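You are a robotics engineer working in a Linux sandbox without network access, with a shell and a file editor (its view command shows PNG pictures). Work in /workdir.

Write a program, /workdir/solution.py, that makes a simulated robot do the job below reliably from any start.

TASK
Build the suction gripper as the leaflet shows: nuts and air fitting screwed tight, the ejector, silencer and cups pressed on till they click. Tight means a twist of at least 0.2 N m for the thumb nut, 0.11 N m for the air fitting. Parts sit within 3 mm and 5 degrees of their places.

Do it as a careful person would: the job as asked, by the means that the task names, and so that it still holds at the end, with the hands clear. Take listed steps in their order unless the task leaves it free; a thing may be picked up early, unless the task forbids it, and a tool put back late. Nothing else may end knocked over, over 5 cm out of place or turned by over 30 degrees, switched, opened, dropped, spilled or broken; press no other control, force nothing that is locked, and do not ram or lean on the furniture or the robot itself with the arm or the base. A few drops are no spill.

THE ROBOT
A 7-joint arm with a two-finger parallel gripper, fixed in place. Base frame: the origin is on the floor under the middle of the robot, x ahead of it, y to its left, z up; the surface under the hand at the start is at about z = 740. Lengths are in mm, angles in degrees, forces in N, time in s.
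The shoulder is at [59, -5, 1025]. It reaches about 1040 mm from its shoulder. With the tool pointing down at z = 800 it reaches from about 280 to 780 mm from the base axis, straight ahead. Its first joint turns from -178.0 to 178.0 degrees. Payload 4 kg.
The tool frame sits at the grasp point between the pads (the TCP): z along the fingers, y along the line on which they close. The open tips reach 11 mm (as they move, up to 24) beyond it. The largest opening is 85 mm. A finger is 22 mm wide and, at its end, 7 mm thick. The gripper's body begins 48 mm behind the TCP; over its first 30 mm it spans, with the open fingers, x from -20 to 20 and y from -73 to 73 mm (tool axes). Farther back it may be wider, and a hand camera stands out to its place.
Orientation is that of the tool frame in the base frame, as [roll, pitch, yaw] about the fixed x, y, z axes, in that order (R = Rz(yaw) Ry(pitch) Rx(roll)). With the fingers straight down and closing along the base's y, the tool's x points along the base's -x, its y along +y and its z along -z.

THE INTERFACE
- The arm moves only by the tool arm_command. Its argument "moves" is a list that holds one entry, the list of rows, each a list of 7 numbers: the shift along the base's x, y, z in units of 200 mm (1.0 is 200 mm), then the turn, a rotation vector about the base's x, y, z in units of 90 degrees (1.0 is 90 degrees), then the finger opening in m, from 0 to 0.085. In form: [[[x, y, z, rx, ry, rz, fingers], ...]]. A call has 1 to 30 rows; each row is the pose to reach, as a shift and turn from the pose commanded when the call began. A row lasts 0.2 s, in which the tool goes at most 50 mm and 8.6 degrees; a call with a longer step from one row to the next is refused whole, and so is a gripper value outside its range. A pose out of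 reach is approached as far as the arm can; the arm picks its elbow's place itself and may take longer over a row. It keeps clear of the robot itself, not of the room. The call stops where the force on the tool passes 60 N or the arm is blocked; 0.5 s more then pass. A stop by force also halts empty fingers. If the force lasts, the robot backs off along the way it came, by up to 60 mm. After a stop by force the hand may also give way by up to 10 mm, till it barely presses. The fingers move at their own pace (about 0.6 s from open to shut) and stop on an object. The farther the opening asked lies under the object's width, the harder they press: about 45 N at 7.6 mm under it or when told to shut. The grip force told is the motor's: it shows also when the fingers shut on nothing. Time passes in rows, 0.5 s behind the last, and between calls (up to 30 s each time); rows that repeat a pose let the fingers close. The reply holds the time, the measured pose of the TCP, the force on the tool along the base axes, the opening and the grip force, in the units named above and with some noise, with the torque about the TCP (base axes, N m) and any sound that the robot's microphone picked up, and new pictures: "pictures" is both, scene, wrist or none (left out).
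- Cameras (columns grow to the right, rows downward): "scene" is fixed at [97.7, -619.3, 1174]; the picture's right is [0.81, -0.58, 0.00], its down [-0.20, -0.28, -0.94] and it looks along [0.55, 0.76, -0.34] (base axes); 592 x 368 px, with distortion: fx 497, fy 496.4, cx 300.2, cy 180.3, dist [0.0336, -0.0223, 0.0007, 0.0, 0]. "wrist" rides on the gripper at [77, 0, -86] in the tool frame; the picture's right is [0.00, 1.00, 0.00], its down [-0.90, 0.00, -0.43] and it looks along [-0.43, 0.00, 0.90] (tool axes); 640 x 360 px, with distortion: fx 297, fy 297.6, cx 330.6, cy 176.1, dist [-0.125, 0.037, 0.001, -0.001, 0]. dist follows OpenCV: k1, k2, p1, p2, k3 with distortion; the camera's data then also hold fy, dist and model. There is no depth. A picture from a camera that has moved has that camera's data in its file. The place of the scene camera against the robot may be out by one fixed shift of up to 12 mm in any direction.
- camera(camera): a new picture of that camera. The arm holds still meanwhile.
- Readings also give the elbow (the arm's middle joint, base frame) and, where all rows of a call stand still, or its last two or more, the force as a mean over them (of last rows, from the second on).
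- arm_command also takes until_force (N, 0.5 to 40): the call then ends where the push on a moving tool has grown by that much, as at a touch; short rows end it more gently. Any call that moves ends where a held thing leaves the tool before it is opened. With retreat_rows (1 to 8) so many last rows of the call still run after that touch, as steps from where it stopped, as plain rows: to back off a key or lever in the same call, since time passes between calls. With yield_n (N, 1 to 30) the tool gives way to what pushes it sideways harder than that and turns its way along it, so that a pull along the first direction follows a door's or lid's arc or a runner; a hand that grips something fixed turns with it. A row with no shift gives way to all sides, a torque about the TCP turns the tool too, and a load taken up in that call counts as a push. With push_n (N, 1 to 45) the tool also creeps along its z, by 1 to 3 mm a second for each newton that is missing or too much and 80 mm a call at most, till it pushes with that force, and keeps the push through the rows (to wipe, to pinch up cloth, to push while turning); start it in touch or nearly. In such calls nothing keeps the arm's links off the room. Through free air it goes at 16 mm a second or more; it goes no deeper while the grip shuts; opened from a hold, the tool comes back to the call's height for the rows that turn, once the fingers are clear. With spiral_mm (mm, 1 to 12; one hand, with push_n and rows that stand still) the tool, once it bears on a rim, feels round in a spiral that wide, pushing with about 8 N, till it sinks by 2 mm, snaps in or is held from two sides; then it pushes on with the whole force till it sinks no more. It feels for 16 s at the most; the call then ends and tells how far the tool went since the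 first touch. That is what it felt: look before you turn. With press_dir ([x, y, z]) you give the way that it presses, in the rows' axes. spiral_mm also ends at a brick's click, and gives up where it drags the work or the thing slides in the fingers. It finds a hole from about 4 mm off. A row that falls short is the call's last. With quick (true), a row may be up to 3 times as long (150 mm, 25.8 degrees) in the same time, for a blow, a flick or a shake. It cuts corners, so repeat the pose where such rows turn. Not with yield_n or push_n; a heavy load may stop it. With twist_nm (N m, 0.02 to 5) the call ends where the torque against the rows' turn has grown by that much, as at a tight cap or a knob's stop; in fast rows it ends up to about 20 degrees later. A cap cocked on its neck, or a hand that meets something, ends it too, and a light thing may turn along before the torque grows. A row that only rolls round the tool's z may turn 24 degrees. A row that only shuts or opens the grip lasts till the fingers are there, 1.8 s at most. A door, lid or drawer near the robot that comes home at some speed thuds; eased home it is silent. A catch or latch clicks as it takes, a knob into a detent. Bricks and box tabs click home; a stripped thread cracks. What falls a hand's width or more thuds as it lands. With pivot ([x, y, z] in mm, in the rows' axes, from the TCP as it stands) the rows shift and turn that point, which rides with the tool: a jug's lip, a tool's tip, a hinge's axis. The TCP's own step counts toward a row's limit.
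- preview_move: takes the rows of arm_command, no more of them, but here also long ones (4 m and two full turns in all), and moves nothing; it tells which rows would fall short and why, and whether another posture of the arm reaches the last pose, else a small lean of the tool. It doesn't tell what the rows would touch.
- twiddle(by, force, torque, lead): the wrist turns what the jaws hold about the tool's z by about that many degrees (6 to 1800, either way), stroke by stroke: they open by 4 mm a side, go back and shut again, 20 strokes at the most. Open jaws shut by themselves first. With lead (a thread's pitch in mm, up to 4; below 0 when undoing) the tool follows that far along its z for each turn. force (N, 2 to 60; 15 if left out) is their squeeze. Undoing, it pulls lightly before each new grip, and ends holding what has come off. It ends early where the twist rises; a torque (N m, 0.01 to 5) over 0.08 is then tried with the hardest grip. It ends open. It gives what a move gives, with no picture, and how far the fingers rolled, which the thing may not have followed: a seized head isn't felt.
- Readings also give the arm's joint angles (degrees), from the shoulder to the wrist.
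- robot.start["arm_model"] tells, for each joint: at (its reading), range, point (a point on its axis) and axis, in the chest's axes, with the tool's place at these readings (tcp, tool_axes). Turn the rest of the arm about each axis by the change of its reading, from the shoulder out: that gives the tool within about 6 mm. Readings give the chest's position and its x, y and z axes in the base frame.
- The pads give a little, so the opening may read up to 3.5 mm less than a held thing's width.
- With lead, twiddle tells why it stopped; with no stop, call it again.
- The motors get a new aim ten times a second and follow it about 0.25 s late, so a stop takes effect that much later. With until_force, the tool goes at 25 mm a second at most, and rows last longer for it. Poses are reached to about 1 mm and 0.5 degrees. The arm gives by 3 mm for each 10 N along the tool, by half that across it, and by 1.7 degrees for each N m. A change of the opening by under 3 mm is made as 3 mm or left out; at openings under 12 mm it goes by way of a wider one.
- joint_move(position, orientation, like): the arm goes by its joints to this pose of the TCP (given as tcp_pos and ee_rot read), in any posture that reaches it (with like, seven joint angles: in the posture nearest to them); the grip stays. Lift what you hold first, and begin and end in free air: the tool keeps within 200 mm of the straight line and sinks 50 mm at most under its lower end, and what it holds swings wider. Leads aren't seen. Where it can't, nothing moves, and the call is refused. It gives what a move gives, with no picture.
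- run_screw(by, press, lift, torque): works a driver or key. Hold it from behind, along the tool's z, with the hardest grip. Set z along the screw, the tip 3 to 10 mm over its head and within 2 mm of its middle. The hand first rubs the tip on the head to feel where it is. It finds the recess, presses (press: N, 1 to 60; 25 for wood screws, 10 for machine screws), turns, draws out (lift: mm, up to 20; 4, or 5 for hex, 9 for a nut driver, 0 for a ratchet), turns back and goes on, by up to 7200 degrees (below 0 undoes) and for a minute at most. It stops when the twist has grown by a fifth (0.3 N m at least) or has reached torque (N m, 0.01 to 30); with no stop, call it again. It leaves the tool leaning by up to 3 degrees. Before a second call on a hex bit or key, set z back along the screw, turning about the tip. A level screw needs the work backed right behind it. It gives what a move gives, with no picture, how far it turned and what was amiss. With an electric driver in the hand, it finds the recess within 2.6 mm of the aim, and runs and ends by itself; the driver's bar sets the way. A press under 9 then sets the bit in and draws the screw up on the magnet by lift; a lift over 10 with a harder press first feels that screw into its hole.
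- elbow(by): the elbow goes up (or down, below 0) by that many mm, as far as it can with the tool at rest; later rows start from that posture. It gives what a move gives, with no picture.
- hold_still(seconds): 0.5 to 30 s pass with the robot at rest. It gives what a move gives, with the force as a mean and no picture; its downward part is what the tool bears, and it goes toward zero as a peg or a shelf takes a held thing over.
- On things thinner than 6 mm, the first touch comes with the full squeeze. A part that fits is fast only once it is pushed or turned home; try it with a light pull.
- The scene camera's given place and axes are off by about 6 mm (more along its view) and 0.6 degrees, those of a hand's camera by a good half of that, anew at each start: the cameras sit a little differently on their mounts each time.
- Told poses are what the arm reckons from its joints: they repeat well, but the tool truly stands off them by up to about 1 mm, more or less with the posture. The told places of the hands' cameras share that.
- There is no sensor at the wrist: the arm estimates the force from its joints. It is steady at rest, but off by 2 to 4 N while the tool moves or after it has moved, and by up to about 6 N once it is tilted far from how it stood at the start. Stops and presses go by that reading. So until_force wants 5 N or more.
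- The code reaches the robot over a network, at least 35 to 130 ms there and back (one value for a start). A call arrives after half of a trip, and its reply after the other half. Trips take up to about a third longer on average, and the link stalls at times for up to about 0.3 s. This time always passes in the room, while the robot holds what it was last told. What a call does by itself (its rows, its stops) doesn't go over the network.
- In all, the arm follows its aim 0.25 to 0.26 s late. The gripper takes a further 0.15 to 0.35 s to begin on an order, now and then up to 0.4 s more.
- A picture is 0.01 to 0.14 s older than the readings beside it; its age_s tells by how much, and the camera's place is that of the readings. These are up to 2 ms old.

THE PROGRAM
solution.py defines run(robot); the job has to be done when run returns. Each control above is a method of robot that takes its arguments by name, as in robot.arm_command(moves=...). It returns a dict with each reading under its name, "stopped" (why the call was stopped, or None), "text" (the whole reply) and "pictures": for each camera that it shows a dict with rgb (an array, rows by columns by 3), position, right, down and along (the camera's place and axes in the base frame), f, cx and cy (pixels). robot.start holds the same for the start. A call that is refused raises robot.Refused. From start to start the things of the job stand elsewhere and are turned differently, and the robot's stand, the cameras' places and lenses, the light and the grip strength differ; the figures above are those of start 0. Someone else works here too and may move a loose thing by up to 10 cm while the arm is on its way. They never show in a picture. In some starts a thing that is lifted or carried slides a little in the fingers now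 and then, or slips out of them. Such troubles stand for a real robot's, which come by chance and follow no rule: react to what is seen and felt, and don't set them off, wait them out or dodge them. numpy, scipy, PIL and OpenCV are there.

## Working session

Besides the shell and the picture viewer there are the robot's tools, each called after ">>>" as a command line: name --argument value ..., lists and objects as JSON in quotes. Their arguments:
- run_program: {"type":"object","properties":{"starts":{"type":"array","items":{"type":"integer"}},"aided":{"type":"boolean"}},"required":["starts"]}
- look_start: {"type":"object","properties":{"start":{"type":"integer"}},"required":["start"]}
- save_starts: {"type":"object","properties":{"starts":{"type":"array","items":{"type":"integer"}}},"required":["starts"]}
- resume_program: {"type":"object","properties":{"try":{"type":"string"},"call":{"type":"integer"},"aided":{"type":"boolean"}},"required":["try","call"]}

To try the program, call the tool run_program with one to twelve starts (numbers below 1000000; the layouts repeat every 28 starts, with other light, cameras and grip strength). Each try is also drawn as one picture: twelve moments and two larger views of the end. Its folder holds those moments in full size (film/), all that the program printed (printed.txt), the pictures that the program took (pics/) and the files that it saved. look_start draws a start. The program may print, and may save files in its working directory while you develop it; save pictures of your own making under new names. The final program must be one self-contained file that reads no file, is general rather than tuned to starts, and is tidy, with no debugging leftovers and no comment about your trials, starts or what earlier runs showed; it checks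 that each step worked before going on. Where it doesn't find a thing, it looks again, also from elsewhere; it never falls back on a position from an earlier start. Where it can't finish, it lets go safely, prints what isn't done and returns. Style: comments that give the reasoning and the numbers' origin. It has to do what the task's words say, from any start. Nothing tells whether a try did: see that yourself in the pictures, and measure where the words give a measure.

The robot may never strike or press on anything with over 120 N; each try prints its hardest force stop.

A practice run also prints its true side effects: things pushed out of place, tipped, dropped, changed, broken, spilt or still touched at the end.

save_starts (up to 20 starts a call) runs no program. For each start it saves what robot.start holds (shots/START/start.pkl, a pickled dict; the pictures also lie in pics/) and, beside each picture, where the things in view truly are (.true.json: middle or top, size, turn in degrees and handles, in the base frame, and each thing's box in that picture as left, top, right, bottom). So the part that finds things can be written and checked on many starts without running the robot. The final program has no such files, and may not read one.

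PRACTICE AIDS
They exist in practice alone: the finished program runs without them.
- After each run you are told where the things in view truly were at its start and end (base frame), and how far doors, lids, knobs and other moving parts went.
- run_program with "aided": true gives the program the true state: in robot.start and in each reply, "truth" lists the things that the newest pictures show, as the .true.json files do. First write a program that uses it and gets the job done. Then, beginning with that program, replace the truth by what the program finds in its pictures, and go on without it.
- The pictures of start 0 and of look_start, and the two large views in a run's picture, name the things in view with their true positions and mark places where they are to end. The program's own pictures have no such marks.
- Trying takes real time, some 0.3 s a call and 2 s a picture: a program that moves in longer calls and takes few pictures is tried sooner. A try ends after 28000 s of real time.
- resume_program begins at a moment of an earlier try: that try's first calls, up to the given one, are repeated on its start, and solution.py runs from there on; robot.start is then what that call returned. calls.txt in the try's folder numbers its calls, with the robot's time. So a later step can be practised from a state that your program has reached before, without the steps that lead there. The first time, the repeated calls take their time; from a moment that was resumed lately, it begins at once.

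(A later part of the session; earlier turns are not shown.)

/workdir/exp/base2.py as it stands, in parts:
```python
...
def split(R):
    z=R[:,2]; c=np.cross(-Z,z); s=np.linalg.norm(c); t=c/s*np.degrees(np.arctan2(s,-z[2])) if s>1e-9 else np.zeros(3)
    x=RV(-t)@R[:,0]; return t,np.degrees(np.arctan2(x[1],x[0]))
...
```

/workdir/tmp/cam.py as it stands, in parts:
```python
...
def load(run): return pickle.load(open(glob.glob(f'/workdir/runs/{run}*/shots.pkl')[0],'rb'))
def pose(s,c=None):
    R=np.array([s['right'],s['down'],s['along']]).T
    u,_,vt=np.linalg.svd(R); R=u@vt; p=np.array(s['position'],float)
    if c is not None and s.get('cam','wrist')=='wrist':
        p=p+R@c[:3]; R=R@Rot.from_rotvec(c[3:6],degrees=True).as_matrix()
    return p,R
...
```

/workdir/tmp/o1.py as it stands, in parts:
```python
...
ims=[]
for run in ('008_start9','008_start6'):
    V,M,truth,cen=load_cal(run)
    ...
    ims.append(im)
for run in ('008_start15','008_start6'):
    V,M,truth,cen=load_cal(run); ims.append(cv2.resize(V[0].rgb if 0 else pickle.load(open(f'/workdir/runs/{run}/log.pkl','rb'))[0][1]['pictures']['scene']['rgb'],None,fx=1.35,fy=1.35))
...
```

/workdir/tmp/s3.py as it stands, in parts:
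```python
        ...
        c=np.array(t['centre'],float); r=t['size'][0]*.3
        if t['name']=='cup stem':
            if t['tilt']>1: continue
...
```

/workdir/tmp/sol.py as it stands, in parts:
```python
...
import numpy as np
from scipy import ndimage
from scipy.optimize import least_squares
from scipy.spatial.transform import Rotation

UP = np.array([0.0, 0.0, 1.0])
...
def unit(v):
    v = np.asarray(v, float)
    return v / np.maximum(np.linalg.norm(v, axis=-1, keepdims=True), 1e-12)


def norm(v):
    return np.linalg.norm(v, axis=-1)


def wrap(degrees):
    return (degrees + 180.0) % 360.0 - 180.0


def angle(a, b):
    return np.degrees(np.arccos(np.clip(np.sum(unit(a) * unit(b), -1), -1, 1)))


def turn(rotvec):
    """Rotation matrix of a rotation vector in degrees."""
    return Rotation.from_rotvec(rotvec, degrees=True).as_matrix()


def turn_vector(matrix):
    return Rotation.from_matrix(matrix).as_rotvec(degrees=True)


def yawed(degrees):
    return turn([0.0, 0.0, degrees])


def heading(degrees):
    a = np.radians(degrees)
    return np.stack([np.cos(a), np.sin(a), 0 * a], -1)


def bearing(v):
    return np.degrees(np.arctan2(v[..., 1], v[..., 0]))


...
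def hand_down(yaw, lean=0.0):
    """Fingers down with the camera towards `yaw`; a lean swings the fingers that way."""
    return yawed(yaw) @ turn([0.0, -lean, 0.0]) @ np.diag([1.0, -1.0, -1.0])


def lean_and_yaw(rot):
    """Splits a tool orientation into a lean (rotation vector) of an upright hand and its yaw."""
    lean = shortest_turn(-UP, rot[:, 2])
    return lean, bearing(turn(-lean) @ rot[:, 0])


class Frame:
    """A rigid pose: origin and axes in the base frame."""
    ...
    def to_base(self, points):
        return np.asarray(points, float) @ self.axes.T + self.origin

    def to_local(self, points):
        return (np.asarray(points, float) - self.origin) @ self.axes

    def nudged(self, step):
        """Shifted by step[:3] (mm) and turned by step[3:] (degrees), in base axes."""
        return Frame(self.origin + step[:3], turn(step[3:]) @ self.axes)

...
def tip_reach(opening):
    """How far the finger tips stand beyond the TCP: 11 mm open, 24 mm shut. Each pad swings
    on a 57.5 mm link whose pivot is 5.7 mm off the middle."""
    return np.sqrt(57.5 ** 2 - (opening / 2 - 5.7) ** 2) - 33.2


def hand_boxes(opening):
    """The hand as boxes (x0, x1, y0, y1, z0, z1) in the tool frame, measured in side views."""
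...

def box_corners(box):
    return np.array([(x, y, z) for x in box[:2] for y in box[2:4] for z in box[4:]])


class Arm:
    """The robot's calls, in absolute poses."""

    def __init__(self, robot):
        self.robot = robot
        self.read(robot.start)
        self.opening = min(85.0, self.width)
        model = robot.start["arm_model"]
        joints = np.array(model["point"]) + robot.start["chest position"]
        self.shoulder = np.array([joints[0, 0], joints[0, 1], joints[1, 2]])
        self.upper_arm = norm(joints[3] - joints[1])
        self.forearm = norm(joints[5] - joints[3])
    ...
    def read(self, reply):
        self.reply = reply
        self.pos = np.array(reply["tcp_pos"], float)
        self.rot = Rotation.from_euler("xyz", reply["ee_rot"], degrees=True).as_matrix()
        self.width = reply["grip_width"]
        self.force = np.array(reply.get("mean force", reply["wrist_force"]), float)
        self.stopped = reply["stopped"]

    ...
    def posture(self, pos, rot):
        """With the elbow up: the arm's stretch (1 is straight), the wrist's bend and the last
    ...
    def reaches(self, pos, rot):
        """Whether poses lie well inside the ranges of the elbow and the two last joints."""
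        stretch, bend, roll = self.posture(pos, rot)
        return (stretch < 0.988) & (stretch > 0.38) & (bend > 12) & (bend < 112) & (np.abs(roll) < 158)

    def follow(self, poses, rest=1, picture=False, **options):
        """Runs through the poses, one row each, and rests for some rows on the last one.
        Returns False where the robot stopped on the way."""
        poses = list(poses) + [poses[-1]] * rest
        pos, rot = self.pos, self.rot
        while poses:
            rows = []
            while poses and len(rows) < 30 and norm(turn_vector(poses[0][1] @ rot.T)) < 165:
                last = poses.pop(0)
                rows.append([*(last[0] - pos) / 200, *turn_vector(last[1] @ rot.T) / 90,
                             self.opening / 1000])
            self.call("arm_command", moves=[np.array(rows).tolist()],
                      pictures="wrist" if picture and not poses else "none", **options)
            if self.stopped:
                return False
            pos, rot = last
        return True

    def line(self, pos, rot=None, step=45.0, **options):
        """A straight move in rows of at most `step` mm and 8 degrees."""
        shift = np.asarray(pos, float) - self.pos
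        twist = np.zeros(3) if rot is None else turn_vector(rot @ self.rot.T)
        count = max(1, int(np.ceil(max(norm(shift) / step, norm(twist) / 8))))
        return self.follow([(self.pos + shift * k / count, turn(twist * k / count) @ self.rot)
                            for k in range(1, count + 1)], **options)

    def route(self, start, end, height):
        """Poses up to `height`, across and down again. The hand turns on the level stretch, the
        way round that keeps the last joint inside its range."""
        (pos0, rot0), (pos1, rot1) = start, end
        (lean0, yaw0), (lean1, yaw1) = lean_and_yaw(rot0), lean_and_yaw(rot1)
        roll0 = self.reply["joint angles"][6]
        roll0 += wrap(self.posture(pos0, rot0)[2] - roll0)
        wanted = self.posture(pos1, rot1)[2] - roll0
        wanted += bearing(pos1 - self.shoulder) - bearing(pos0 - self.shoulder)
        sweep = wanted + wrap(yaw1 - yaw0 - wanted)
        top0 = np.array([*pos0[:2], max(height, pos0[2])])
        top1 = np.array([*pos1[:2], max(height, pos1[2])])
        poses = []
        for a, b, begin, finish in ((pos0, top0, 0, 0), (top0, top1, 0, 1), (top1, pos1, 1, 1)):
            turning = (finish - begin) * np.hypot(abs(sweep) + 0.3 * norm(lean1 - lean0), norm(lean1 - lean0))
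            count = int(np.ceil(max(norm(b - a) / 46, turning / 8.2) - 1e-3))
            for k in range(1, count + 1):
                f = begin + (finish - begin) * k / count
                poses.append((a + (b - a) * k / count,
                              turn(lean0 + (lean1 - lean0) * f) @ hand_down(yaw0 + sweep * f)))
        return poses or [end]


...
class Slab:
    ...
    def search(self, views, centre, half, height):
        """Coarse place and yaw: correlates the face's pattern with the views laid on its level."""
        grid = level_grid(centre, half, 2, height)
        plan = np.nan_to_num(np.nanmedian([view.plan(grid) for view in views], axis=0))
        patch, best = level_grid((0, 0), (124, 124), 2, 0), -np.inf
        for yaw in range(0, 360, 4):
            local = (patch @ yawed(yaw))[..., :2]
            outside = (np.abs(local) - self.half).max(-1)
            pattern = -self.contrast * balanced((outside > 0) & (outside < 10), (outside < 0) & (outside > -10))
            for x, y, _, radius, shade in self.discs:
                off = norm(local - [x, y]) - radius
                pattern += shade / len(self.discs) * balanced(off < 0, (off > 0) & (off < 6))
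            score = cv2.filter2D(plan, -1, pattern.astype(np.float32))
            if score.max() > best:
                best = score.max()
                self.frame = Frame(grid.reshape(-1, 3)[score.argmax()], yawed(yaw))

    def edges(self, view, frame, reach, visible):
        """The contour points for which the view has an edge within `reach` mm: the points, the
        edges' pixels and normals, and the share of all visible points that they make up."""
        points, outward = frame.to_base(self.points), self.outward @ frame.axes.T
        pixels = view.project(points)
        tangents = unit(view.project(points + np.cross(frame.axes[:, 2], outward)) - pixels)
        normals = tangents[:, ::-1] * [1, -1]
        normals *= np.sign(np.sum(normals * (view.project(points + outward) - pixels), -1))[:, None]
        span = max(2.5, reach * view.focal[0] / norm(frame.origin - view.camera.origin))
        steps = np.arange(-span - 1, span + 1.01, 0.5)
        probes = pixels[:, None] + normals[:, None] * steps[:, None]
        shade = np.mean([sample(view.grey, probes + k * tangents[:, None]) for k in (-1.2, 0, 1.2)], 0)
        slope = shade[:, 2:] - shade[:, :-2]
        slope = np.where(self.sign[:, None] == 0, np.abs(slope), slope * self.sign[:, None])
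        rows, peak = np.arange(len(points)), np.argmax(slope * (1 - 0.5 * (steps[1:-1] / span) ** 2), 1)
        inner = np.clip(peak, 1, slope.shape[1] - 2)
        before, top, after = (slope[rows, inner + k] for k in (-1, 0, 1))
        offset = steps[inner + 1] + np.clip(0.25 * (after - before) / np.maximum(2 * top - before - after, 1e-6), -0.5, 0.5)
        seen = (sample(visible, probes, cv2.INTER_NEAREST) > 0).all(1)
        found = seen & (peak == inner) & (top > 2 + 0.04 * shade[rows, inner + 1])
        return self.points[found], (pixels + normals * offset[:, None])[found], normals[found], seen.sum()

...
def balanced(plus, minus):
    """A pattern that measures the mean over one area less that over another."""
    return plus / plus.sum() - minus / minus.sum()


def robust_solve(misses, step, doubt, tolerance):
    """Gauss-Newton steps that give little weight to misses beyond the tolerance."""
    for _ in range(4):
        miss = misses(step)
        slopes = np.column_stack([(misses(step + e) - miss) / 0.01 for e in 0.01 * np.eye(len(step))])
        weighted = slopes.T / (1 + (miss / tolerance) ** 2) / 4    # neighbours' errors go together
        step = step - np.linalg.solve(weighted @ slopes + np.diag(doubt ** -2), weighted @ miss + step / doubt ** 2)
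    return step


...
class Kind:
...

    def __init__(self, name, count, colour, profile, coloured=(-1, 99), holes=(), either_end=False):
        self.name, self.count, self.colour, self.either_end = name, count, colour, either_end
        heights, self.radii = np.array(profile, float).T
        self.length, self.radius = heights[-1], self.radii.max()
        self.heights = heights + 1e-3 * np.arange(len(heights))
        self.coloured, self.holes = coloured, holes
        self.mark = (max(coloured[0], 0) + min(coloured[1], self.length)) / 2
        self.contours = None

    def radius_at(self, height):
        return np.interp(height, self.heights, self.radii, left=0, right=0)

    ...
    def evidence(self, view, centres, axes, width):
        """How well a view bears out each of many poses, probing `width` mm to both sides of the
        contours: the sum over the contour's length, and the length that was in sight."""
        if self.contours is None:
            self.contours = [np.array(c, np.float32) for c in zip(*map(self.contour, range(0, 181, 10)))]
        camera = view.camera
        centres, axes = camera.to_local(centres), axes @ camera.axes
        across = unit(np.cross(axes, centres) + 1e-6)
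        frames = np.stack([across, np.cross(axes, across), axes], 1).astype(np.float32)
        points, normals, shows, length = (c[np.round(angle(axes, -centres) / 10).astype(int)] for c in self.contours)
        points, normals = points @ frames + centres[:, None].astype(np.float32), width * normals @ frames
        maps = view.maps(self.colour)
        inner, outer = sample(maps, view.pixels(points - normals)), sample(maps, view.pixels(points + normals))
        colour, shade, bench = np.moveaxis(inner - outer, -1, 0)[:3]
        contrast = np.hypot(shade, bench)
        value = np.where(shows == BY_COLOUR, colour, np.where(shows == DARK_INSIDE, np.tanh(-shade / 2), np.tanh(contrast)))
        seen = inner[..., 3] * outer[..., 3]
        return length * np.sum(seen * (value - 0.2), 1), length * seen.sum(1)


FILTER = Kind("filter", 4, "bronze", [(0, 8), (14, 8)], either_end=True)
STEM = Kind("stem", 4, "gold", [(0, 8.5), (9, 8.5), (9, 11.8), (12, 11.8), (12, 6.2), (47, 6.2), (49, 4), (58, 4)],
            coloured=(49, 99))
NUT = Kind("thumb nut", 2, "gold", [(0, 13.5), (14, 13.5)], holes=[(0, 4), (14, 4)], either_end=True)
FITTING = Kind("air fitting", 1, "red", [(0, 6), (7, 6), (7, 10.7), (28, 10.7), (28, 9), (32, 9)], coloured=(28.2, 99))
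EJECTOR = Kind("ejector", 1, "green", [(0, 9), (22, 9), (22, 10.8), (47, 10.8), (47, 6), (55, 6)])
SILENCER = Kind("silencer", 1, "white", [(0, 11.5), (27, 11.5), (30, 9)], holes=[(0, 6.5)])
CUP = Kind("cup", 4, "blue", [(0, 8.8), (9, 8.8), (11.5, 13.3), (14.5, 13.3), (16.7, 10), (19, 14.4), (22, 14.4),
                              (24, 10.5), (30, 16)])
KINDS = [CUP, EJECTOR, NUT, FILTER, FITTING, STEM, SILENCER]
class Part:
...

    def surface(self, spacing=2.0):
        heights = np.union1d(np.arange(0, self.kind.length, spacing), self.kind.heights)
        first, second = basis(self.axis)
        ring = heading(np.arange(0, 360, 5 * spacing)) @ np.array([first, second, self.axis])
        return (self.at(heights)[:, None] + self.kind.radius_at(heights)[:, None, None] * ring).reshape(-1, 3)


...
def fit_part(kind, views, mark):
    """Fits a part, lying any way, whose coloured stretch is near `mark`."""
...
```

View /workdir/tmp/a.png

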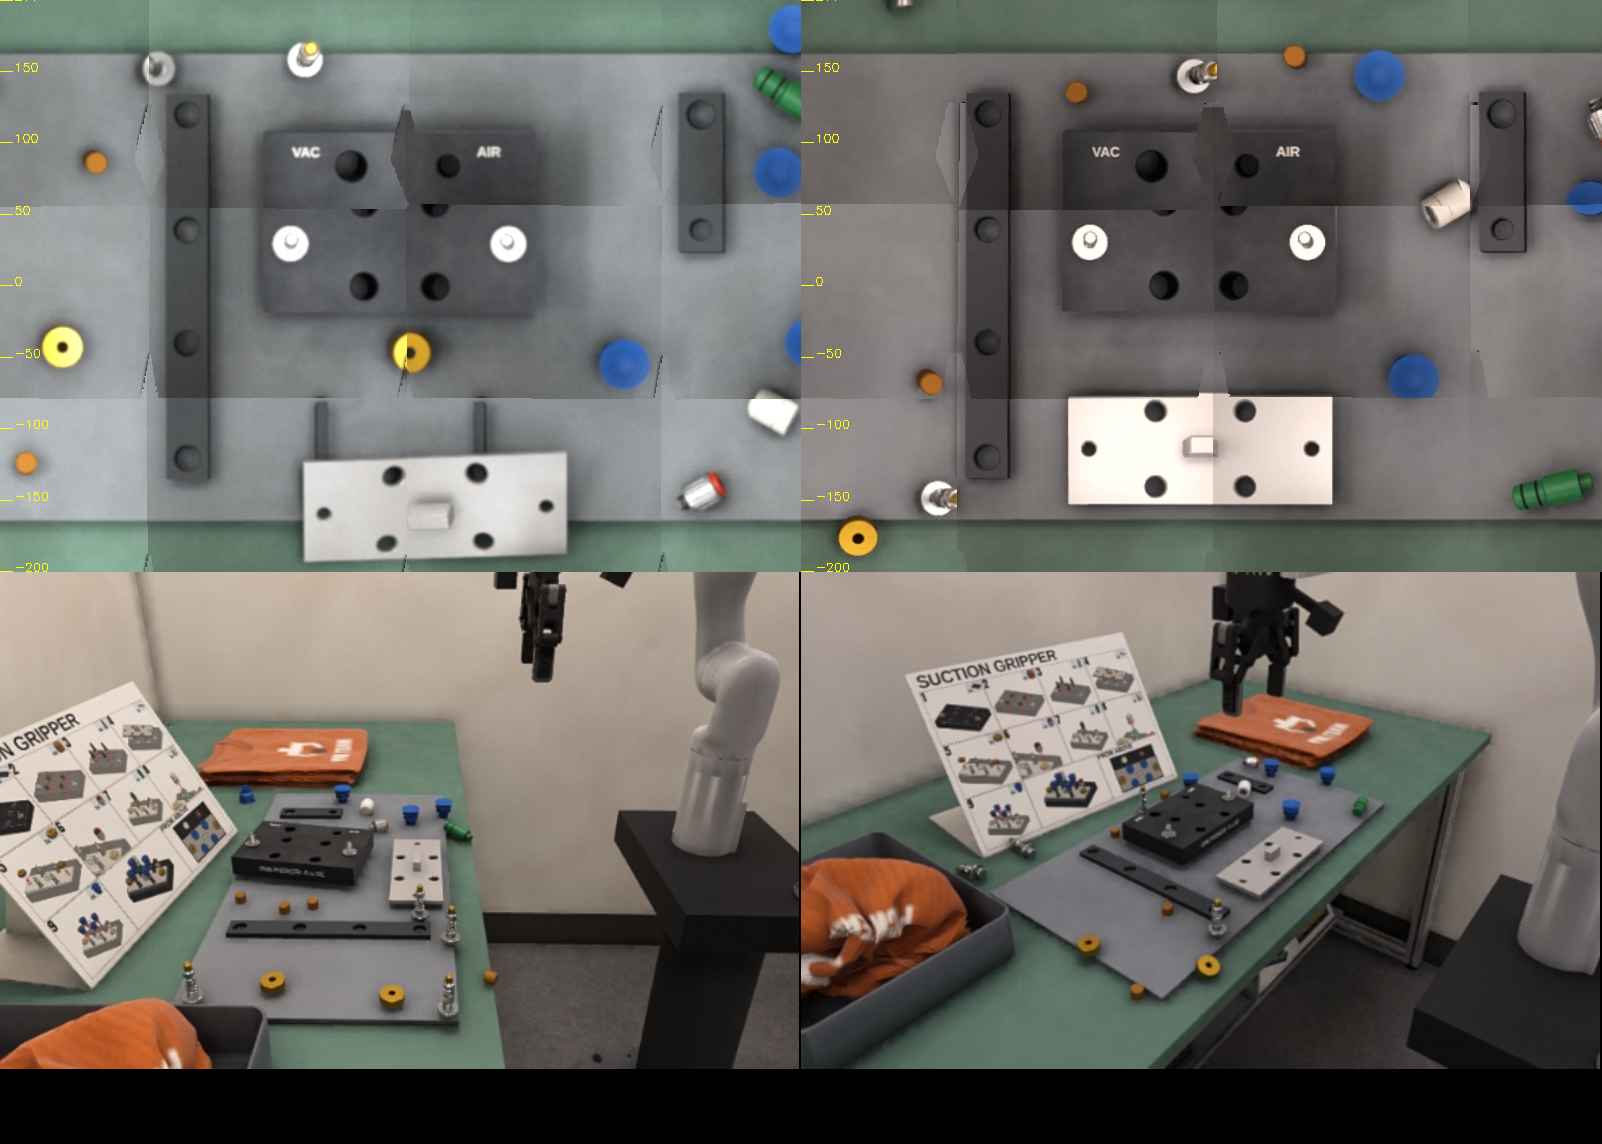

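```bash
cd /workdir && python3 - <<'EOF'
s=open('/workdir/src/20_hand.py').read()
i=s.index('    def route(self')
s=s[:i]+'''    def route(self, end_pos, end_rot):
        """The level stretch of a way to a pose. It swings round the shoulder, so that the wrist
        never comes nearer than at the ends, and the hand turns the way that keeps the last joint
        inside its range."""
        ends = []
        for pos, rot in ((self.pos, self.rot), (end_pos, end_rot)):
            side = bearing(pos - self.shoulder)
            lean, yaw = lean_and_yaw(yawed(-side) @ rot)
            ends.append(np.array([side, norm((pos - self.shoulder)[:2]), pos[2], *lean, yaw]))
        roll = self.reply["joint angles"][6]
        roll += wrap(self.posture(self.pos, self.rot)[2] - roll)
        wanted = self.posture(end_pos, end_rot)[2] - roll
        ends[1][6] = ends[0][6] + wanted + wrap(ends[1][6] - ends[0][6] - wanted)
        side, radius, height, *lean, yaw = np.linspace(*ends, 25).T
        pos = self.shoulder * [1, 1, 0] + radius[:, None] * heading(side) + height[:, None] * UP
        return pos, yawed(side) @ turn(np.column_stack(lean)) @ hand_down(yaw)

    def within_reach(self, pos, rot):
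        """Poses drawn towards the shoulder or away from it as far as the elbow needs."""
        reach = pos - self.hand * rot[..., 2] - self.shoulder
        nearest, farthest = np.sqrt(np.maximum(
            (np.array([[0.345], [0.988]]) * (self.upper_arm + self.forearm)) ** 2 - reach[:, 2] ** 2, 0))
        level = reach * [1, 1, 0]
        return pos + unit(level) * (np.clip(norm(level), nearest, farthest) - norm(level))[:, None]

    def along(self, pos, rot, **options):
        """Runs along a line of poses in rows that are as long as allowed (50 mm, 8.6 degrees)."""
        pos, rot = np.vstack([self.pos, pos]), Rotation.from_matrix([self.rot, *rot])
        rows = np.maximum(norm(np.diff(pos, axis=0)) / 42, np.degrees((rot[1:] * rot[:-1].inv()).magnitude()) / 8)
        time = np.concatenate([[0], np.cumsum(rows + 1e-6)])
        ticks = np.linspace(0, time[-1], int(time[-1]) + 2)[1:]
        places = np.column_stack([np.interp(ticks, time, p) for p in pos.T])
        return self.follow(zip(places, Slerp(time, rot)(ticks).as_matrix()), **options)

    def settle(self, pos, rot):
        """Poses are reached to about 1 mm; this takes out what is left."""
        for _ in range(4):
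            if norm(pos - self.pos) < 0.15 and norm(turn_vector(rot @ self.rot.T)) < 0.2:
                break
            self.line(pos, rot, rest=2)

    def set_fingers(self, opening, **options):
        self.opening = opening
        return self.follow([(self.pos, self.rot)], rest=0, **options)

    @property
    def tool(self):
        return Frame(self.pos, self.rot)
'''
s=s.replace('''def box_corners(box):
    return np.array([(x, y, z) for x in box[:2] for y in box[2:4] for z in box[4:]])
''','''def box_corners(box):
    return np.array([(x, y, z) for x in box[:2] for y in box[2:4] for z in box[4:]])


def hand_points(opening, spacing=1.0):
    """Points on the faces of the hand's boxes, closest at the finger tips."""
    points = []
    for box in hand_boxes(opening):
        gap = spacing * np.interp(tip_reach(opening) - box[5], [0, 100], [4, 11])
        lines = [np.linspace(a, b, int((b - a) / gap) + 2) for a, b in box.reshape(3, 2)]
        block = np.stack(np.meshgrid(*lines), -1).reshape(-1, 3)
        on_face = (block == box[::2]).any(1) | (block == box[1::2]).any(1)
        points.append(block[on_face & ((block[:, 2] > -180) | (block[:, 2] == box[4]))])
    return np.vstack(points)
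''')
s=s.replace("(stretch > 0.38)","(stretch > 0.345)")
open('/workdir/src/20_hand.py','w').write(s)

s=open('/workdir/src/10_geometry.py').read()
s=s.replace("from scipy import ndimage\nfrom scipy.optimize import least_squares\nfrom scipy.spatial.transform import Rotation","from scipy.spatial.transform import Rotation, Slerp")
s=s.replace("    return turn([0.0, 0.0, degrees])","    return turn(np.multiply.outer(degrees, UP))")
open('/workdir/src/10_geometry.py','w').write(s)
EOF
cat > src/30_view.py <<'EOF'


# ---------------------------------------------------------------- pictures

class Camera:
    """The hand camera: its lens, its mount (a Frame in tool axes, which the calibration corrects)
    and the colour that it gives to the grey board."""

    def __init__(self, picture, tool):
        self.focal = np.array([picture["f"], picture.get("fy", picture["f"])], np.float32)
        self.middle = np.array([picture["cx"], picture["cy"]], np.float32)
        self.dist = [float(k) for k in picture.get("dist", np.zeros(5))]
        axes = Rotation.from_matrix(np.column_stack([picture["right"], picture["down"], picture["along"]]))
        self.mount = Frame(tool.to_local(picture["position"]), tool.axes.T @ axes.as_matrix())
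        self.neutral = np.ones(3, np.float32)

    def pixels(self, local):
        depth = np.maximum(local[..., 2], 1.0)
        x, y = local[..., 0] / depth, local[..., 1] / depth
        k1, k2, p1, p2, k3 = self.dist
        r2 = np.minimum(x * x + y * y, 3.0)     # the polynomial is only good inside the picture
        gain = 1 + r2 * (k1 + r2 * (k2 + r2 * k3))
        return np.stack([x * gain + 2 * p1 * x * y + p2 * (r2 + 2 * x * x),
                         y * gain + 2 * p2 * x * y + p1 * (r2 + 2 * y * y)], -1) * self.focal + self.middle

    def rays(self, pixels):
        matrix = np.array([[self.focal[0], 0, self.middle[0]], [0, self.focal[1], self.middle[1]], [0, 0, 1]])
        flat = cv2.undistortPoints(np.asarray(pixels, float).reshape(-1, 1, 2), matrix, np.array(self.dist))[:, 0]
        return unit(np.column_stack([flat, np.ones(len(flat))]))


class View:
    """A picture of the hand camera. Its pose is the tool's pose times the mount: the told place
    of the camera is up to 10 mm out."""

    def __init__(self, camera, rgb, tool, opening):
        self.camera, self.rgb, self.tool, self.opening = camera, np.ascontiguousarray(rgb), tool, opening
        self.grey = self.rgb.astype(np.float32).mean(-1)
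        self.refresh()

    def refresh(self):
        """Takes up a new calibration."""
        mount = self.camera.mount
        self.eye = Frame(self.tool.to_base(mount.origin), self.tool.axes @ mount.axes)
        self.known_maps = {}
        self.free = np.ones(self.grey.shape, np.uint8)
        fingers = [self.tool.to_base(box_corners(box)) for box in hand_boxes(self.opening)[:12]]
        self.free = cv2.erode(self.without(fingers), np.ones((7, 7), np.uint8))

    def project(self, points):
        return self.camera.pixels(self.eye.to_local(points))

    def without(self, covers):
        """The mask of the pixels that neither the fingers nor these convex bodies cover."""
        mask = self.free.copy()
        for corners in covers:
            cv2.fillConvexPoly(mask, cv2.convexHull(np.round(self.project(corners)).astype(np.int32)), 0)
        return mask

    def sees(self, points):
        """Whether points lie in the picture and off the fingers."""
        return sample(self.free, self.project(points), cv2.INTER_NEAREST) > 0

    def at(self, image, points):
        """An image's values where points show; NaN for those out of sight."""
        return np.where(self.sees(points), sample(image, self.project(points)), np.nan)

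    def colour(self, name):
        """How surely each pixel has a colour, from 0 to 1. With the grey board as neutral, warmth
        is log(red / blue) and green is the log of green over the other two. The cups have a warmth
        of -1.2; the bench a green of 0.17, the ejector 0.55. The warm things differ in green over
        warmth: brass 0.3, bronze 0.16, orange cloth 0, the fitting's red ring -0.28."""
        smooth = cv2.GaussianBlur(self.rgb.astype(np.float32), (0, 0), 0.6)
        r, g, b = cv2.split(np.log((smooth + 8) / self.camera.neutral))
        warmth, green = r - b, g - (r + b) / 2
        if name == "blue":
            return ramp(-warmth, 0.15, 0.95)
        if name == "green":
            return ramp(green, 0.2, 0.45) * ramp(warmth, 0.3, 0.1)
        if name == "bench":
            return ramp(green, 0.04, 0.13) * ramp(green, 0.42, 0.32) * ramp(np.abs(warmth), 0.45, 0.3)
        if name == "white":
            around = cv2.medianBlur(cv2.resize(self.grey, None, fx=0.25, fy=0.25).astype(np.uint8), 31)
            bright = (self.grey + 8) / (cv2.resize(around, self.grey.shape[::-1]).astype(np.float32) + 8)
            return ramp(bright, 1.0, 1.45) * ramp(np.hypot(warmth - 0.1, 3 * green), 0.5, 0.25)
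        warm = ramp(warmth, 0.2, 0.95)
        weight = warm * warm * warm
        hue = cv2.blur(green * weight, (5, 5)) / (cv2.blur(warmth * weight, (5, 5)) + 1e-3)
        return warm * {"gold": ramp(hue, 0.19, 0.25),
                       "bronze": ramp(hue, 0.05, 0.11) * ramp(hue, 0.28, 0.22),
                       "red": ramp(hue, -0.08, -0.17)}[name]

    def maps(self, name):
        """What the contours of a part are matched with: its colour, the brightness in steps of
        30 %, the bench's colour, and the mask of the pixels in sight."""
        if name not in self.known_maps:
            shade = np.log(cv2.GaussianBlur(self.grey, (0, 0), 0.6) + 15) / 0.3
            self.known_maps = {name: cv2.merge([self.colour(name), shade, self.colour("bench"),
                                                self.free.astype(np.float32)])}
        return self.known_maps[name]


def ramp(values, zero, one):
    return np.clip((values - zero) / (one - zero), 0, 1)


def sample(image, pixels, mode=cv2.INTER_LINEAR):
    """An image's values at pixels of any shape; 0 outside."""
    flat = np.asarray(pixels, np.float32).reshape(-1, 2)
    padded = np.concatenate([flat, np.zeros((-len(flat) % 1024 + 1024, 2), np.float32)])
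    values = cv2.remap(image, padded.reshape(-1, 1024, 2), None, mode)
    return values.reshape(len(padded), -1)[:len(flat)].reshape(pixels.shape[:-1] + image.shape[2:])


def mean_of_seen(values):
    """The mean along the first axis without the NaNs; 0 where there is nothing else."""
    return np.nansum(values, 0) / np.maximum(np.sum(~np.isnan(values), 0), 1)


def level_grid(centre, half, cell, height):
    """Points of a level grid; the first index runs along x, the second along y."""
    x, y = (np.arange(-(h // cell), h // cell + 1) * cell + c for c, h in zip(centre, half))
    return np.stack([*np.meshgrid(x, y, indexing="ij"), np.full((len(x), len(y)), float(height))], -1)


def disc(radius):
    return (norm(level_grid((0, 0), (radius, radius), 1, 0)) <= radius + 0.3).astype(np.uint8)
EOF
cat > src/40_slab.py <<'EOF'


# ---------------------------------------------------------------- the board, the manifold, the plate

# Sizes here and below were measured in close-up pictures. Places on the manifold count from the
# middle of its top face, with x along its long side and y towards the ports.
BORES = [(-32, 4.5), (32, 4.5), (-32, -47.5), (32, -47.5)]
STUDS = [(-78, -21.5), (78, -21.5)]
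VAC_PORT, AIR_PORT = (-40, 41.5), (40, 41.5)
PLATE_PLACE = (0, -21.5)


def brightness(view):
    return view.grey


def off_bench(view):
    return 100 - 60 * view.colour("bench")


class Slab:
    """A block that is known by its top face: an outline and discs (x, y, z, radius, shade).
    `contrast` says how much brighter the face is than what lies round it, a disc's shade how much
    brighter the disc is than the face. `blocks` are the boxes that stand on the face."""

    def __init__(self, half, thickness, contrast, discs=(), blocks=(), image=brightness):
        self.half, self.contrast, self.discs, self.image = np.array(half), contrast, discs, image
        self.boxes = np.array([(-half[0], half[0], -half[1], half[1], -thickness, 0), *blocks], float)
        self.frame = None
        points, outward, sign = [], [], []
        for k in (0, 1):
            for side in (-1, 1):
                for along in np.arange(3 - half[1 - k], half[1 - k] - 2, 4.0):
                    points.append([*np.roll([side * half[k], along], k), 0])
                    outward.append(side * np.eye(3)[k])
                    sign.append(-1 if contrast > 0 else 0)   # a dark block's sides are darker still
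        for x, y, z, radius, shade in discs:
            for way in heading(np.arange(0, 360, 15)):
                points.append([x, y, z] + radius * way)
                outward.append(way)
                sign.append(-np.sign(shade))
        self.points, self.outward, self.sign = np.array(points), np.array(outward), np.array(sign)

    def at(self, place, height=0.0):
        return self.frame.to_base([*place, height])

    def bodies(self):
        return [self.frame.to_base(box_corners(box)) for box in self.boxes]

    def search(self, views, centre, half, height):
        """Coarse place and yaw: correlates the face's pattern with the views laid on its level."""
        cell = self.half.max() / 48
        grid = level_grid(centre, half, cell, height)
        plans = [np.log(view.at(self.image(view), grid) + 10) for view in views]
        plan = mean_of_seen([plan - mean_of_seen(plan.ravel()) for plan in plans]).astype(np.float32)
        patch, best = level_grid((0, 0), (64 * cell, 64 * cell), cell, 0), -np.inf
        for yaw in range(0, 360, 4):
            local = (patch @ yawed(yaw))[..., :2]
            off = (np.abs(local) - self.half).max(-1) / cell
            pattern = self.contrast * balanced((off < 0) & (off > -5), (off > 0) & (off < 5))
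            for x, y, _, radius, shade in self.discs:
                off = norm(local - [x, y]) - radius
                pattern += 2 * shade / len(self.discs) * balanced(off < 0, (off > 0) & (off < 6))
            score = cv2.filter2D(plan, -1, pattern.astype(np.float32), borderType=cv2.BORDER_CONSTANT)
            if score.max() > best:
                best = score.max()
                self.frame = Frame(grid.reshape(-1, 3)[score.argmax()], yawed(yaw))

    def edges(self, view, image, visible, reach):
        """The contour points for which the view has an edge within `reach` mm: the points, the
        edges' pixels and normals, and how many points were in sight."""
        points, outward = self.frame.to_base(self.points), self.outward @ self.frame.axes.T
        pixels = view.project(points)
        tangents = unit(view.project(points + np.cross(self.frame.axes[:, 2], outward)) - pixels)
        normals = tangents[:, ::-1] * [1, -1]
        normals *= np.sign(np.sum(normals * (view.project(points + outward) - pixels), -1))[:, None]
        span = max(2.5, reach * view.camera.focal[0] / norm(self.frame.origin - view.eye.origin))
        steps = np.arange(-span - 1, span + 1.01, 0.5)
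        probes = pixels[:, None] + normals[:, None] * steps[:, None]
        shade = np.mean([sample(image, probes + k * tangents[:, None]) for k in (-1.2, 0, 1.2)], 0)
        slope = shade[:, 2:] - shade[:, :-2]
        slope = np.where(self.sign[:, None] == 0, np.abs(slope), slope * self.sign[:, None])
        rows, peak = np.arange(len(points)), np.argmax(slope * (1 - 0.5 * (steps[1:-1] / span) ** 2), 1)
        inner = np.clip(peak, 1, slope.shape[1] - 2)
        before, top, after = (slope[rows, inner + k] for k in (-1, 0, 1))
        between = np.clip(0.25 * (after - before) / np.maximum(2 * top - before - after, 1e-6), -0.5, 0.5)
        pixels = pixels + normals * (steps[inner + 1] + between)[:, None]
        seen = (sample(visible, probes, cv2.INTER_NEAREST) > 0).all(1)
        found = seen & (peak == inner) & (top > 1.5 + 0.03 * shade[rows, inner + 1])
        return self.points[found], pixels[found], normals[found], seen.sum()

    def fit(self, views, doubt, reaches=(5, 2.5, 1.2), covers=(), mount_doubt=()):
        """Lays the contour onto the views' edges. `doubt` says how far the frame may be off (three
        shifts in mm, three turns in degrees); with `mount_doubt` the camera's mount is corrected
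        as well. Returns the share of the visible contour that lies on an edge."""
        camera = views[0].camera
        first_frame, first_mount = self.frame, camera.mount
        images = [(view, self.image(view), view.without(covers)) for view in views]
        doubt = np.array([*doubt, *mount_doubt], float)
        step = np.zeros(len(doubt))

        def misses(step):
            frame = first_frame.nudged(step[:6])
            mount = first_mount.nudged(step[6:]) if mount_doubt else first_mount
            return np.concatenate([
                np.sum((camera.pixels(mount.to_local(view.tool.to_local(frame.to_base(points)))) - pixels) * normals, -1)
                for view, (points, pixels, normals, _) in zip(views, edges)])

        for reach in reaches:
            edges = [self.edges(*image, reach) for image in images]
            step = robust_solve(misses, step, doubt, tolerance=0.4 * reach)
            self.frame = first_frame.nudged(step[:6])
            if mount_doubt:
                camera.mount = first_mount.nudged(step[6:])
                for view in views:
                    view.refresh()
        return np.sum(np.abs(misses(step)) < 1) / (20 + sum(edge[3] for edge in edges))


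def balanced(plus, minus):
    """A pattern that measures the mean over one area less that over another."""
    return plus / plus.sum() - minus / minus.sum()


def robust_solve(misses, step, doubt, tolerance):
    """Gauss-Newton steps that give little weight to misses beyond the tolerance."""
    for _ in range(4):
        miss = misses(step)
        slopes = np.column_stack([(misses(step + e) - miss) / 0.01 for e in 0.01 * np.eye(len(step))])
        weighted = slopes.T / (1 + (miss / tolerance) ** 2) / 4    # neighbours' errors go together
        step = step - np.linalg.solve(weighted @ slopes + np.diag(doubt ** -2), weighted @ miss + step / doubt ** 2)
    return step


def new_board():
    """The kit board with its two racks and the plate's rails; its x points away from the robot."""
    return Slab((165, 310), 10, 1.0, image=off_bench, blocks=[
        (-136, 136, 132, 164, 0, 8), (22, 136, -228, -194, 0, 8), (-151, -81, 51, 60, 0, 8), (-151, -81, -60, -51, 0, 8)])


def new_manifold():
    holes = [(*place, 0, 9, -1) for place in BORES] + [(*VAC_PORT, 0, 10, -1), (*AIR_PORT, 0, 7.7, -1)]
    return Slab((95, 63.1), 38, -0.5, holes + [(*place, 3.5, 10.8, 2) for place in STUDS],
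                [(x - 4, x + 4, y - 4, y + 4, 0, 19) for x, y in STUDS])


def new_plate():
    holes = [(x, y - PLATE_PLACE[1], -0.8, 7.2, -1) for x, y in BORES] + [(x, 0, -0.8, 4.7, -1) for x, _ in STUDS]
    return Slab((92, 38), 6, 1.0, holes, [(-15, 15, -6, 6, 0, 18)])
EOF
python3 - <<'EOF'
s=open('/workdir/src/50_part.py').read()
s=s.replace('''        camera = view.camera
        centres, axes = camera.to_local(centres), axes @ camera.axes
''','''        centres, axes = view.eye.to_local(centres), axes @ view.eye.axes
''')
s=s.replace("inner, outer = sample(maps, view.pixels(points - normals)), sample(maps, view.pixels(points + normals))","inner, outer = (sample(maps, view.camera.pixels(points + side * normals)) for side in (-1, 1))")
s=s.replace('''    def __init__(self, name, count, colour, profile, coloured=(-1, 99), holes=(), either_end=False):
        self.name, self.count, self.colour, self.either_end = name, count, colour, either_end
''','''    def __init__(self, name, colour, spot, profile, coloured=(-1, 99), holes=(), either_end=False):
        self.name, self.colour, self.spot, self.either_end = name, colour, spot, either_end
''')
for a,b in (('"filter", 4, "bronze"','"filter", "bronze", 5.5'),('"stem", 4, "gold"','"stem", "gold", 3'),('"thumb nut", 2, "gold"','"thumb nut", "gold", 9'),('"air fitting", 1, "red"','"air fitting", "red", 4'),('"ejector", 1, "green"','"ejector", "green", 11'),('"silencer", 1, "white"','"silencer", "white", 9'),('"cup", 4, "blue"','"cup", "blue", 11')):
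    s=s.replace(a,b)
s=s.replace('''    def surface(self''','''    def distance(self, points):
        """How far points lie outside the cylinder that wraps the part."""
        along = np.clip((points - self.centre) @ self.axis, -self.kind.length / 2, self.kind.length / 2)
        off = points - self.centre - np.multiply.outer(along, self.axis)
        beyond = off @ self.axis
        across = np.sqrt(np.maximum(np.sum(off ** 2, -1) - beyond ** 2, 0))
        return np.hypot(beyond, np.maximum(across - self.kind.radius_at(np.clip(along + self.kind.length / 2, 0.01, self.kind.length - 0.01)), 0))

    def surface(self''')
s+='''

def colour_spots(kind, views, lowest, highest):
    """Places in space where the views agree on a spot of a kind's colour and size, best first."""
    images, lines = [], []
    for view in views:
        size = kind.spot * view.camera.focal[0] / (view.eye.origin[2] - lowest - 20)
        colour = view.maps(kind.colour)[..., 0] * view.free
        image = blurred(colour, size) - blurred(colour, 2 * size)
        images.append(image)
        rows, columns = np.nonzero((image > 0.07) & (image == cv2.dilate(image, np.ones((9, 9), np.uint8))))
        if len(rows):
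            rays = view.camera.rays(np.column_stack([columns, rows])) @ view.eye.axes.T
            rays = rays[rays[:, 2] < -0.4]
            lengths = (np.arange(lowest, highest, 1.5) - view.eye.origin[2]) / rays[:, 2:]
            lines.append(view.eye.origin + rays[:, None] * lengths[..., None])
    if not lines:
        return []
    lines = np.vstack(lines)
    values = np.array([view.at(np.minimum(image, 0.3), lines) for view, image in zip(views, images)])
    second = np.sort(np.nan_to_num(values), 0)[-2]            # it takes two views to fix a place
    agreement = mean_of_seen(values) + second
    rows, best = np.arange(len(lines)), agreement.argmax(1)
    return [lines[row, best[row]] for row in np.argsort(-agreement[rows, best]) if second[row, best[row]] > 0.06]


def blurred(image, size):
    """Nearly a Gaussian blur, at a cost that does not grow with its size."""
    width = 2 * int(size) + 1
    for _ in range(3):
        image = cv2.blur(image, (width, width))
    return image
'''
open('/workdir/src/50_part.py','w').write(s)
EOF
cat > src/60_bench.py <<'EOF'


# ---------------------------------------------------------------- what is on the bench

LEVEL_DOUBT = (10, 10, 1, 0.2, 0.2, 5)


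class Bench:
    """All that the pictures have told about the things on the bench."""

    def __init__(self):
        self.board, self.manifold, self.plate = new_board(), new_manifold(), new_plate()
        self.loose, self.fitted = [], []
        self.clutter = None

    @property
    def level(self):
        return self.board.frame.origin[2] - 10

    def map_clutter(self, views):
        """Whatever is neither board nor bare bench in every view is some larger thing: the bin,
        the cloth, the leaflet. Its height is a guess that rises inwards like the leaflet's slope."""
        grid = level_grid((0, 0), (420, 540), 3, -10)
        places = self.board.frame.to_base(grid)
        bare = np.any([view.at(cv2.blur(view.colour("bench"), (3, 3)), places) > 0.55 for view in views], 0)
        bare = cv2.morphologyEx(bare.astype(np.uint8), cv2.MORPH_OPEN, disc(1)) > 0
        front = grid[:, 0, 0][np.argmax(bare.sum(1) > 100)]              # the bench ends here
        taken = ~bare & (grid[..., 0] > front + 6) & (np.abs(grid[..., :2]) > self.board.half + 6).any(-1)
        taken = cv2.morphologyEx(taken.astype(np.uint8), cv2.MORPH_OPEN, disc(6))   # drops the small parts
        inside = 3 * cv2.distanceTransform(taken, cv2.DIST_L2, 3)
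        self.clutter = np.where(taken, np.minimum(70 + 1.2 * inside, 190), 0).astype(np.float32)

    def clutter_at(self, points):
        """How high the larger things may stand over the bench at these places."""
        cells = self.board.frame.to_local(points)[..., 1::-1] / 3 + np.array(self.clutter.shape[::-1]) // 2
        return sample(self.clutter, cells, cv2.INTER_NEAREST)

    def find_parts(self, views, centre, radius):
        """Replaces what is known about the loose parts within a circle by what the views show."""
        def within(point, extra=0):
            return norm((point - centre)[:2]) < radius + extra

        found = []
        for kind in KINDS:
            tried, fits = [], []
            for spot in colour_spots(kind, views, self.level + 2, self.level + 100):
                if (not within(spot, 30) or any(norm(spot - other) < 1.5 * kind.spot + 4 for other in tried)
                        or self.clutter_at(spot) > 95 or any(part.distance(spot) < 3 for part in self.fitted + found)):
                    continue
                tried.append(spot)
                near = sorted((view for view in views if view.sees(spot)), key=lambda view: norm(view.eye.origin - spot))
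                fits.append(fit_part(kind, near[:4], spot))
            for part in sorted(fits, key=lambda part: -part.score):
                if part.score > 0.25 and self.can_lie_there(part) and not any(
                        other.distance(part.centre) < 3 or part.distance(other.centre) < 3 for other in self.fitted + found):
                    found.append(part)
        found = [part for part in found if within(part.centre)]
        self.loose = found + [part for part in self.loose if not within(part.centre)
                              and all(norm(part.centre - other.centre) > 12 for other in found)]

    def can_lie_there(self, part):
        """A loose part neither floats nor sticks in the bench."""
        points = part.surface()
        relief = Relief(self, part.centre, (45, 45), 1, parts=[])
        return relief.rise(points, 5) > -6 and relief.rise(points, -4) < 4


class Relief:
    """A height map of a piece of the bench."""

    def __init__(self, bench, centre, half, cell, parts, slabs=None, clutter=False):
        grid = level_grid(centre[:2], half, cell, bench.level)
        self.corner, self.cell, self.grid = grid[0, 0, :2], cell, grid
        self.heights = (bench.level + (bench.clutter_at(grid) if clutter else 0 * grid[..., 2])).astype(np.float32)
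        for slab in (bench.board, bench.manifold, bench.plate) if slabs is None else slabs:
            up = slab.frame.axes[:, 2]
            for box in slab.boxes:
                top = grid + UP * ((box[5] - (grid - slab.frame.origin) @ up) / up[2])[..., None]
                local = slab.frame.to_local(top)[..., :2]
                covered = ((local > box[[0, 2]]) & (local < box[[1, 3]])).all(-1)
                self.heights[covered] = np.maximum(self.heights, top[..., 2])[covered]
        for part in parts:
            points = part.surface(1.0)
            points = points[(np.abs(points[:, :2] - centre[:2]) < half).all(1)]
            layer = np.zeros_like(self.heights)
            np.maximum.at(layer, self.cells(points), points[:, 2])
            if len(points):
                self.heights = np.maximum(self.heights, cv2.morphologyEx(layer, cv2.MORPH_CLOSE, disc(part.kind.radius // cell + 1)))
        self.widened = {}

    def cells(self, points):
        return tuple(np.clip(((points[..., k] - self.corner[k]) / self.cell + 0.5).astype(np.int32), 0, size - 1)
                     for k, size in enumerate(self.heights.shape))

    def with_margin(self, margin):
        """The map with everything widened by a margin, or narrowed by one below 0."""
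        if margin not in self.widened:
            self.widened[margin] = (cv2.dilate if margin > 0 else cv2.erode)(self.heights, disc(abs(margin) / self.cell))
        return self.widened[margin]

    def rise(self, points, margin):
        """How far each set of points has to go up to be above the map."""
        return np.max(self.with_margin(margin)[self.cells(points)] - points[..., 2], -1)
EOF
cat > src/70_eyes.py <<'EOF'


# ---------------------------------------------------------------- moving about and looking

class Unfinished(Exception):
    """A step that could not be done."""


class Rover:
    """The arm on the bench: it moves clear of what is known and takes the pictures that tell more."""

    def __init__(self, robot):
        self.arm, self.bench = Arm(robot), Bench()
        picture = robot.start["pictures"]["wrist"]
        self.camera = Camera(picture, self.arm.tool)
        self.first_view = View(self.camera, picture["rgb"], self.arm.tool, self.arm.width)
        self.load = np.zeros((0, 3))         # points of what the hand holds, in tool axes

    def surroundings(self):
        bench = self.bench
        return Relief(bench, bench.board.frame.origin, (420, 540), 3, bench.loose + bench.fitted, clutter=True)

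    def go(self, pos, rot, **options):
        """To a pose by a way that passes 15 mm over all that is known, and no higher: what slips
        out of the fingers should not fall far."""
        arm = self.arm
        places, turns = arm.route(pos, rot)
        points = np.vstack([hand_points(max(arm.width, 1), 1.5), hand_points(max(arm.opening, arm.width, 1), 1.5), self.load])
        points = places[:, None] + points @ turns.transpose(0, 2, 1)
        if self.bench.clutter is None:
            rise = np.full(len(places), 0.0)
        else:
            rise = np.maximum(self.surroundings().rise(points, 12) + 15, 0)
        lifted = places[:, 2] + rise
        lifted = np.minimum(np.maximum.accumulate(lifted), np.maximum.accumulate(lifted[::-1])[::-1])
        lifted = np.max([lifted, np.r_[lifted[1:], 0], np.r_[0, lifted[:-1]]], 0) if rise.any() else lifted
        places = arm.within_reach(np.column_stack([places[:, :2], lifted]), turns)
        return arm.along([*places, pos], [*turns, rot], **options)

    def view(self):
        """The picture that came with the last move."""
        arm = self.arm
        return View(self.camera, arm.reply["pictures"]["wrist"]["rgb"], arm.tool, max(arm.width, 1))

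    def look(self, target, offset, lean=12, yaw=None):
        """Takes a picture that has the target at `offset` in the camera's axes, or farther off
        where things are in the hand's way. The hand leans as the arm's reach needs it."""
        arm, mount = self.arm, self.camera.mount
        yaw = bearing(target - arm.shoulder) if yaw is None else yaw
        relief = self.surroundings() if self.bench.clutter is not None else None
        for change in sorted(range(-30, 50, 4), key=abs):
            rot = hand_down(yaw, lean + change)
            for farther in np.arange(1, 2.5, 0.1):
                pos = target - rot @ mount.to_base(farther * np.array(offset))
                if relief is None or relief.rise(pos + hand_points(85, 1.5) @ rot.T, 12) < -15:
                    break
            if 0.38 < arm.posture(pos, rot)[0] < 0.96:
                break
        arm.opening = 85.0
        self.go(pos, rot, rest=2, picture=True)
        return self.view()

    def calibrate(self):
        """Finds the board and the manifold, and corrects the camera's mount from three views of
        the manifold between which the hand only turns about its own axis."""
        arm, bench, camera = self.arm, self.bench, self.camera
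        ahead = np.array([570.0, 70.0, 740.0])
        views = [self.look(ahead + [0, side, 0], (0, -90, 430), lean=12, yaw=0) for side in (-110, 110)]
        camera.neutral = np.median(np.vstack([view.rgb[view.free > 0] for view in views]), 0).astype(np.float32) + 8
        bench.manifold.search(views, ahead, (360, 460), 788)
        rough, frames, close = bench.manifold.frame.origin, [], []
        for yaw in bearing(rough - arm.shoulder) + np.array([-100, 0, 100]):
            self.go(rough + 100 * UP, hand_down(yaw), rest=3, picture=True)
            close.append(self.view())
            bench.manifold.search(close[-1:], rough, (150, 150), 788)
            bench.manifold.fit(close[-1:], (10, 10, 10, 1, 1, 5), (6, 4, 2.5, 1.2))
            frames.append(bench.manifold.frame)
        # Each view puts the manifold off its true place by the mount's error, turned with the hand.
        rows = np.vstack([np.hstack([np.eye(3), -view.tool.axes]) for view in close] + [[0, 0, 1, 0, 0, 0]])
        solution = np.linalg.lstsq(rows, np.hstack([frame.origin for frame in frames] + [788]), rcond=None)[0]
        bench.manifold.frame = Frame(solution[:3], frames[1].axes)
        camera.mount = Frame(camera.mount.origin + solution[3:], camera.mount.axes)
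        for view in views + close:
            view.refresh()
        share = bench.manifold.fit(views + close, (3, 3, 1, 1, 1, 1), (3, 2, 1.2), mount_doubt=(3, 3, 3, 0.6, 0.6, 0.6))
        self.balance(close)
        for view in views + close:
            view.refresh()
        bench.board.search(views, ahead, (480, 640), bench.manifold.frame.origin[2] - 38)
        if abs(bench.board.frame.yaw) > 90:
            bench.board.frame = Frame(bench.board.frame.origin, bench.board.frame.axes @ yawed(180))
        bench.board.fit(views, (10, 10, 0.1, 0.05, 0.05, 3), (12, 6, 3))
        self.calibration = views + close
        return share

    def balance(self, views):
        """Takes the board round the manifold, the commonest thing there, as neutral grey."""
        grid = level_grid((0, 0), (135, 80), 3, -38)
        ring = self.bench.manifold.frame.to_base(grid[(np.abs(grid[..., :2]) > (105, 72)).any(-1)])
        colours = np.vstack([sample(view.rgb, view.project(ring))[view.sees(ring)] for view in views]) + 8.0
        colours = colours[colours.mean(1) > np.percentile(colours.mean(1), 40)]
        self.camera.neutral = np.median(colours / colours.mean(1, keepdims=True), 0).astype(np.float32)

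    def survey(self):
        """Twelve overlapping views of the board and the bench round it."""
        board = self.bench.board
        return [self.look(board.at((x, y * way)), (0, -30, 270), lean=lean, yaw=board.frame.yaw)
                for x, lean, way in ((-150, 8, 1), (0, 18, -1), (160, 30, 1)) for y in (-280, -95, 95, 280)]
EOF
cat > exp/e5.py <<'EOF'

import time,pickle
def run(robot):
    t0=time.time(); r=Rover(robot); arm,bench=r.arm,r.bench; log=[('start',robot.start)]; out=open('log.txt','w')
    call=arm.call; tag=['cal']
    def logged(control,**a):
        rep=call(control,**a)
        if rep.get('pictures'): log.append((tag[0],rep))
        print(tag[0],rep['time_s'],arm.pos,rep['joint angles'],rep['stopped'],file=out); return rep
    arm.call=logged
    try:
        print('share',r.calibrate(),r.camera.mount.origin.round(1),bench.board.frame.origin.round(1),bench.board.frame.yaw.round(1)); tag[0]='survey'
        V=r.survey()
        bench.manifold.fit(r.calibration+V,(3,3,3,1,1,1),(2,1.2),mount_doubt=(3,3,3,.6,.6,.6))
        bench.board.frame.origin[2]=bench.manifold.frame.origin[2]-38; bench.board.fit(V,(5,5,.1,.05,.05,2),(5,3,2))
        bench.plate.search(V,bench.board.frame.origin,(300,440),764); bench.plate.fit(V,(10,10,10,20,20,5),(14,10,7,5,3,2,1.2))
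        bench.map_clutter(V+r.calibration[:2]); t=time.time(); bench.find_parts(V,bench.board.frame.origin,600); print('find',len(bench.loose),round(time.time()-t,1))
        pickle.dump((r.camera,bench),open('state.pkl','wb')) if 0 else None
        todo=list(bench.loose)
        while todo:
            p=min(todo,key=lambda p:norm(p.centre-arm.pos)); todo.remove(p); tag[0]=('close',p.kind.name,p.centre.tolist())
            for off in ((-65,-40,170),(0,15,170),(65,-40,170)): r.look(p.centre,off)
    finally:
        pickle.dump(log,open('log.pkl','wb')); print('total',round(time.time()-t0),arm.reply['time_s'])
EOF
cat > tmp/lib.py <<'EOF'
import sys,glob,pickle,os,time
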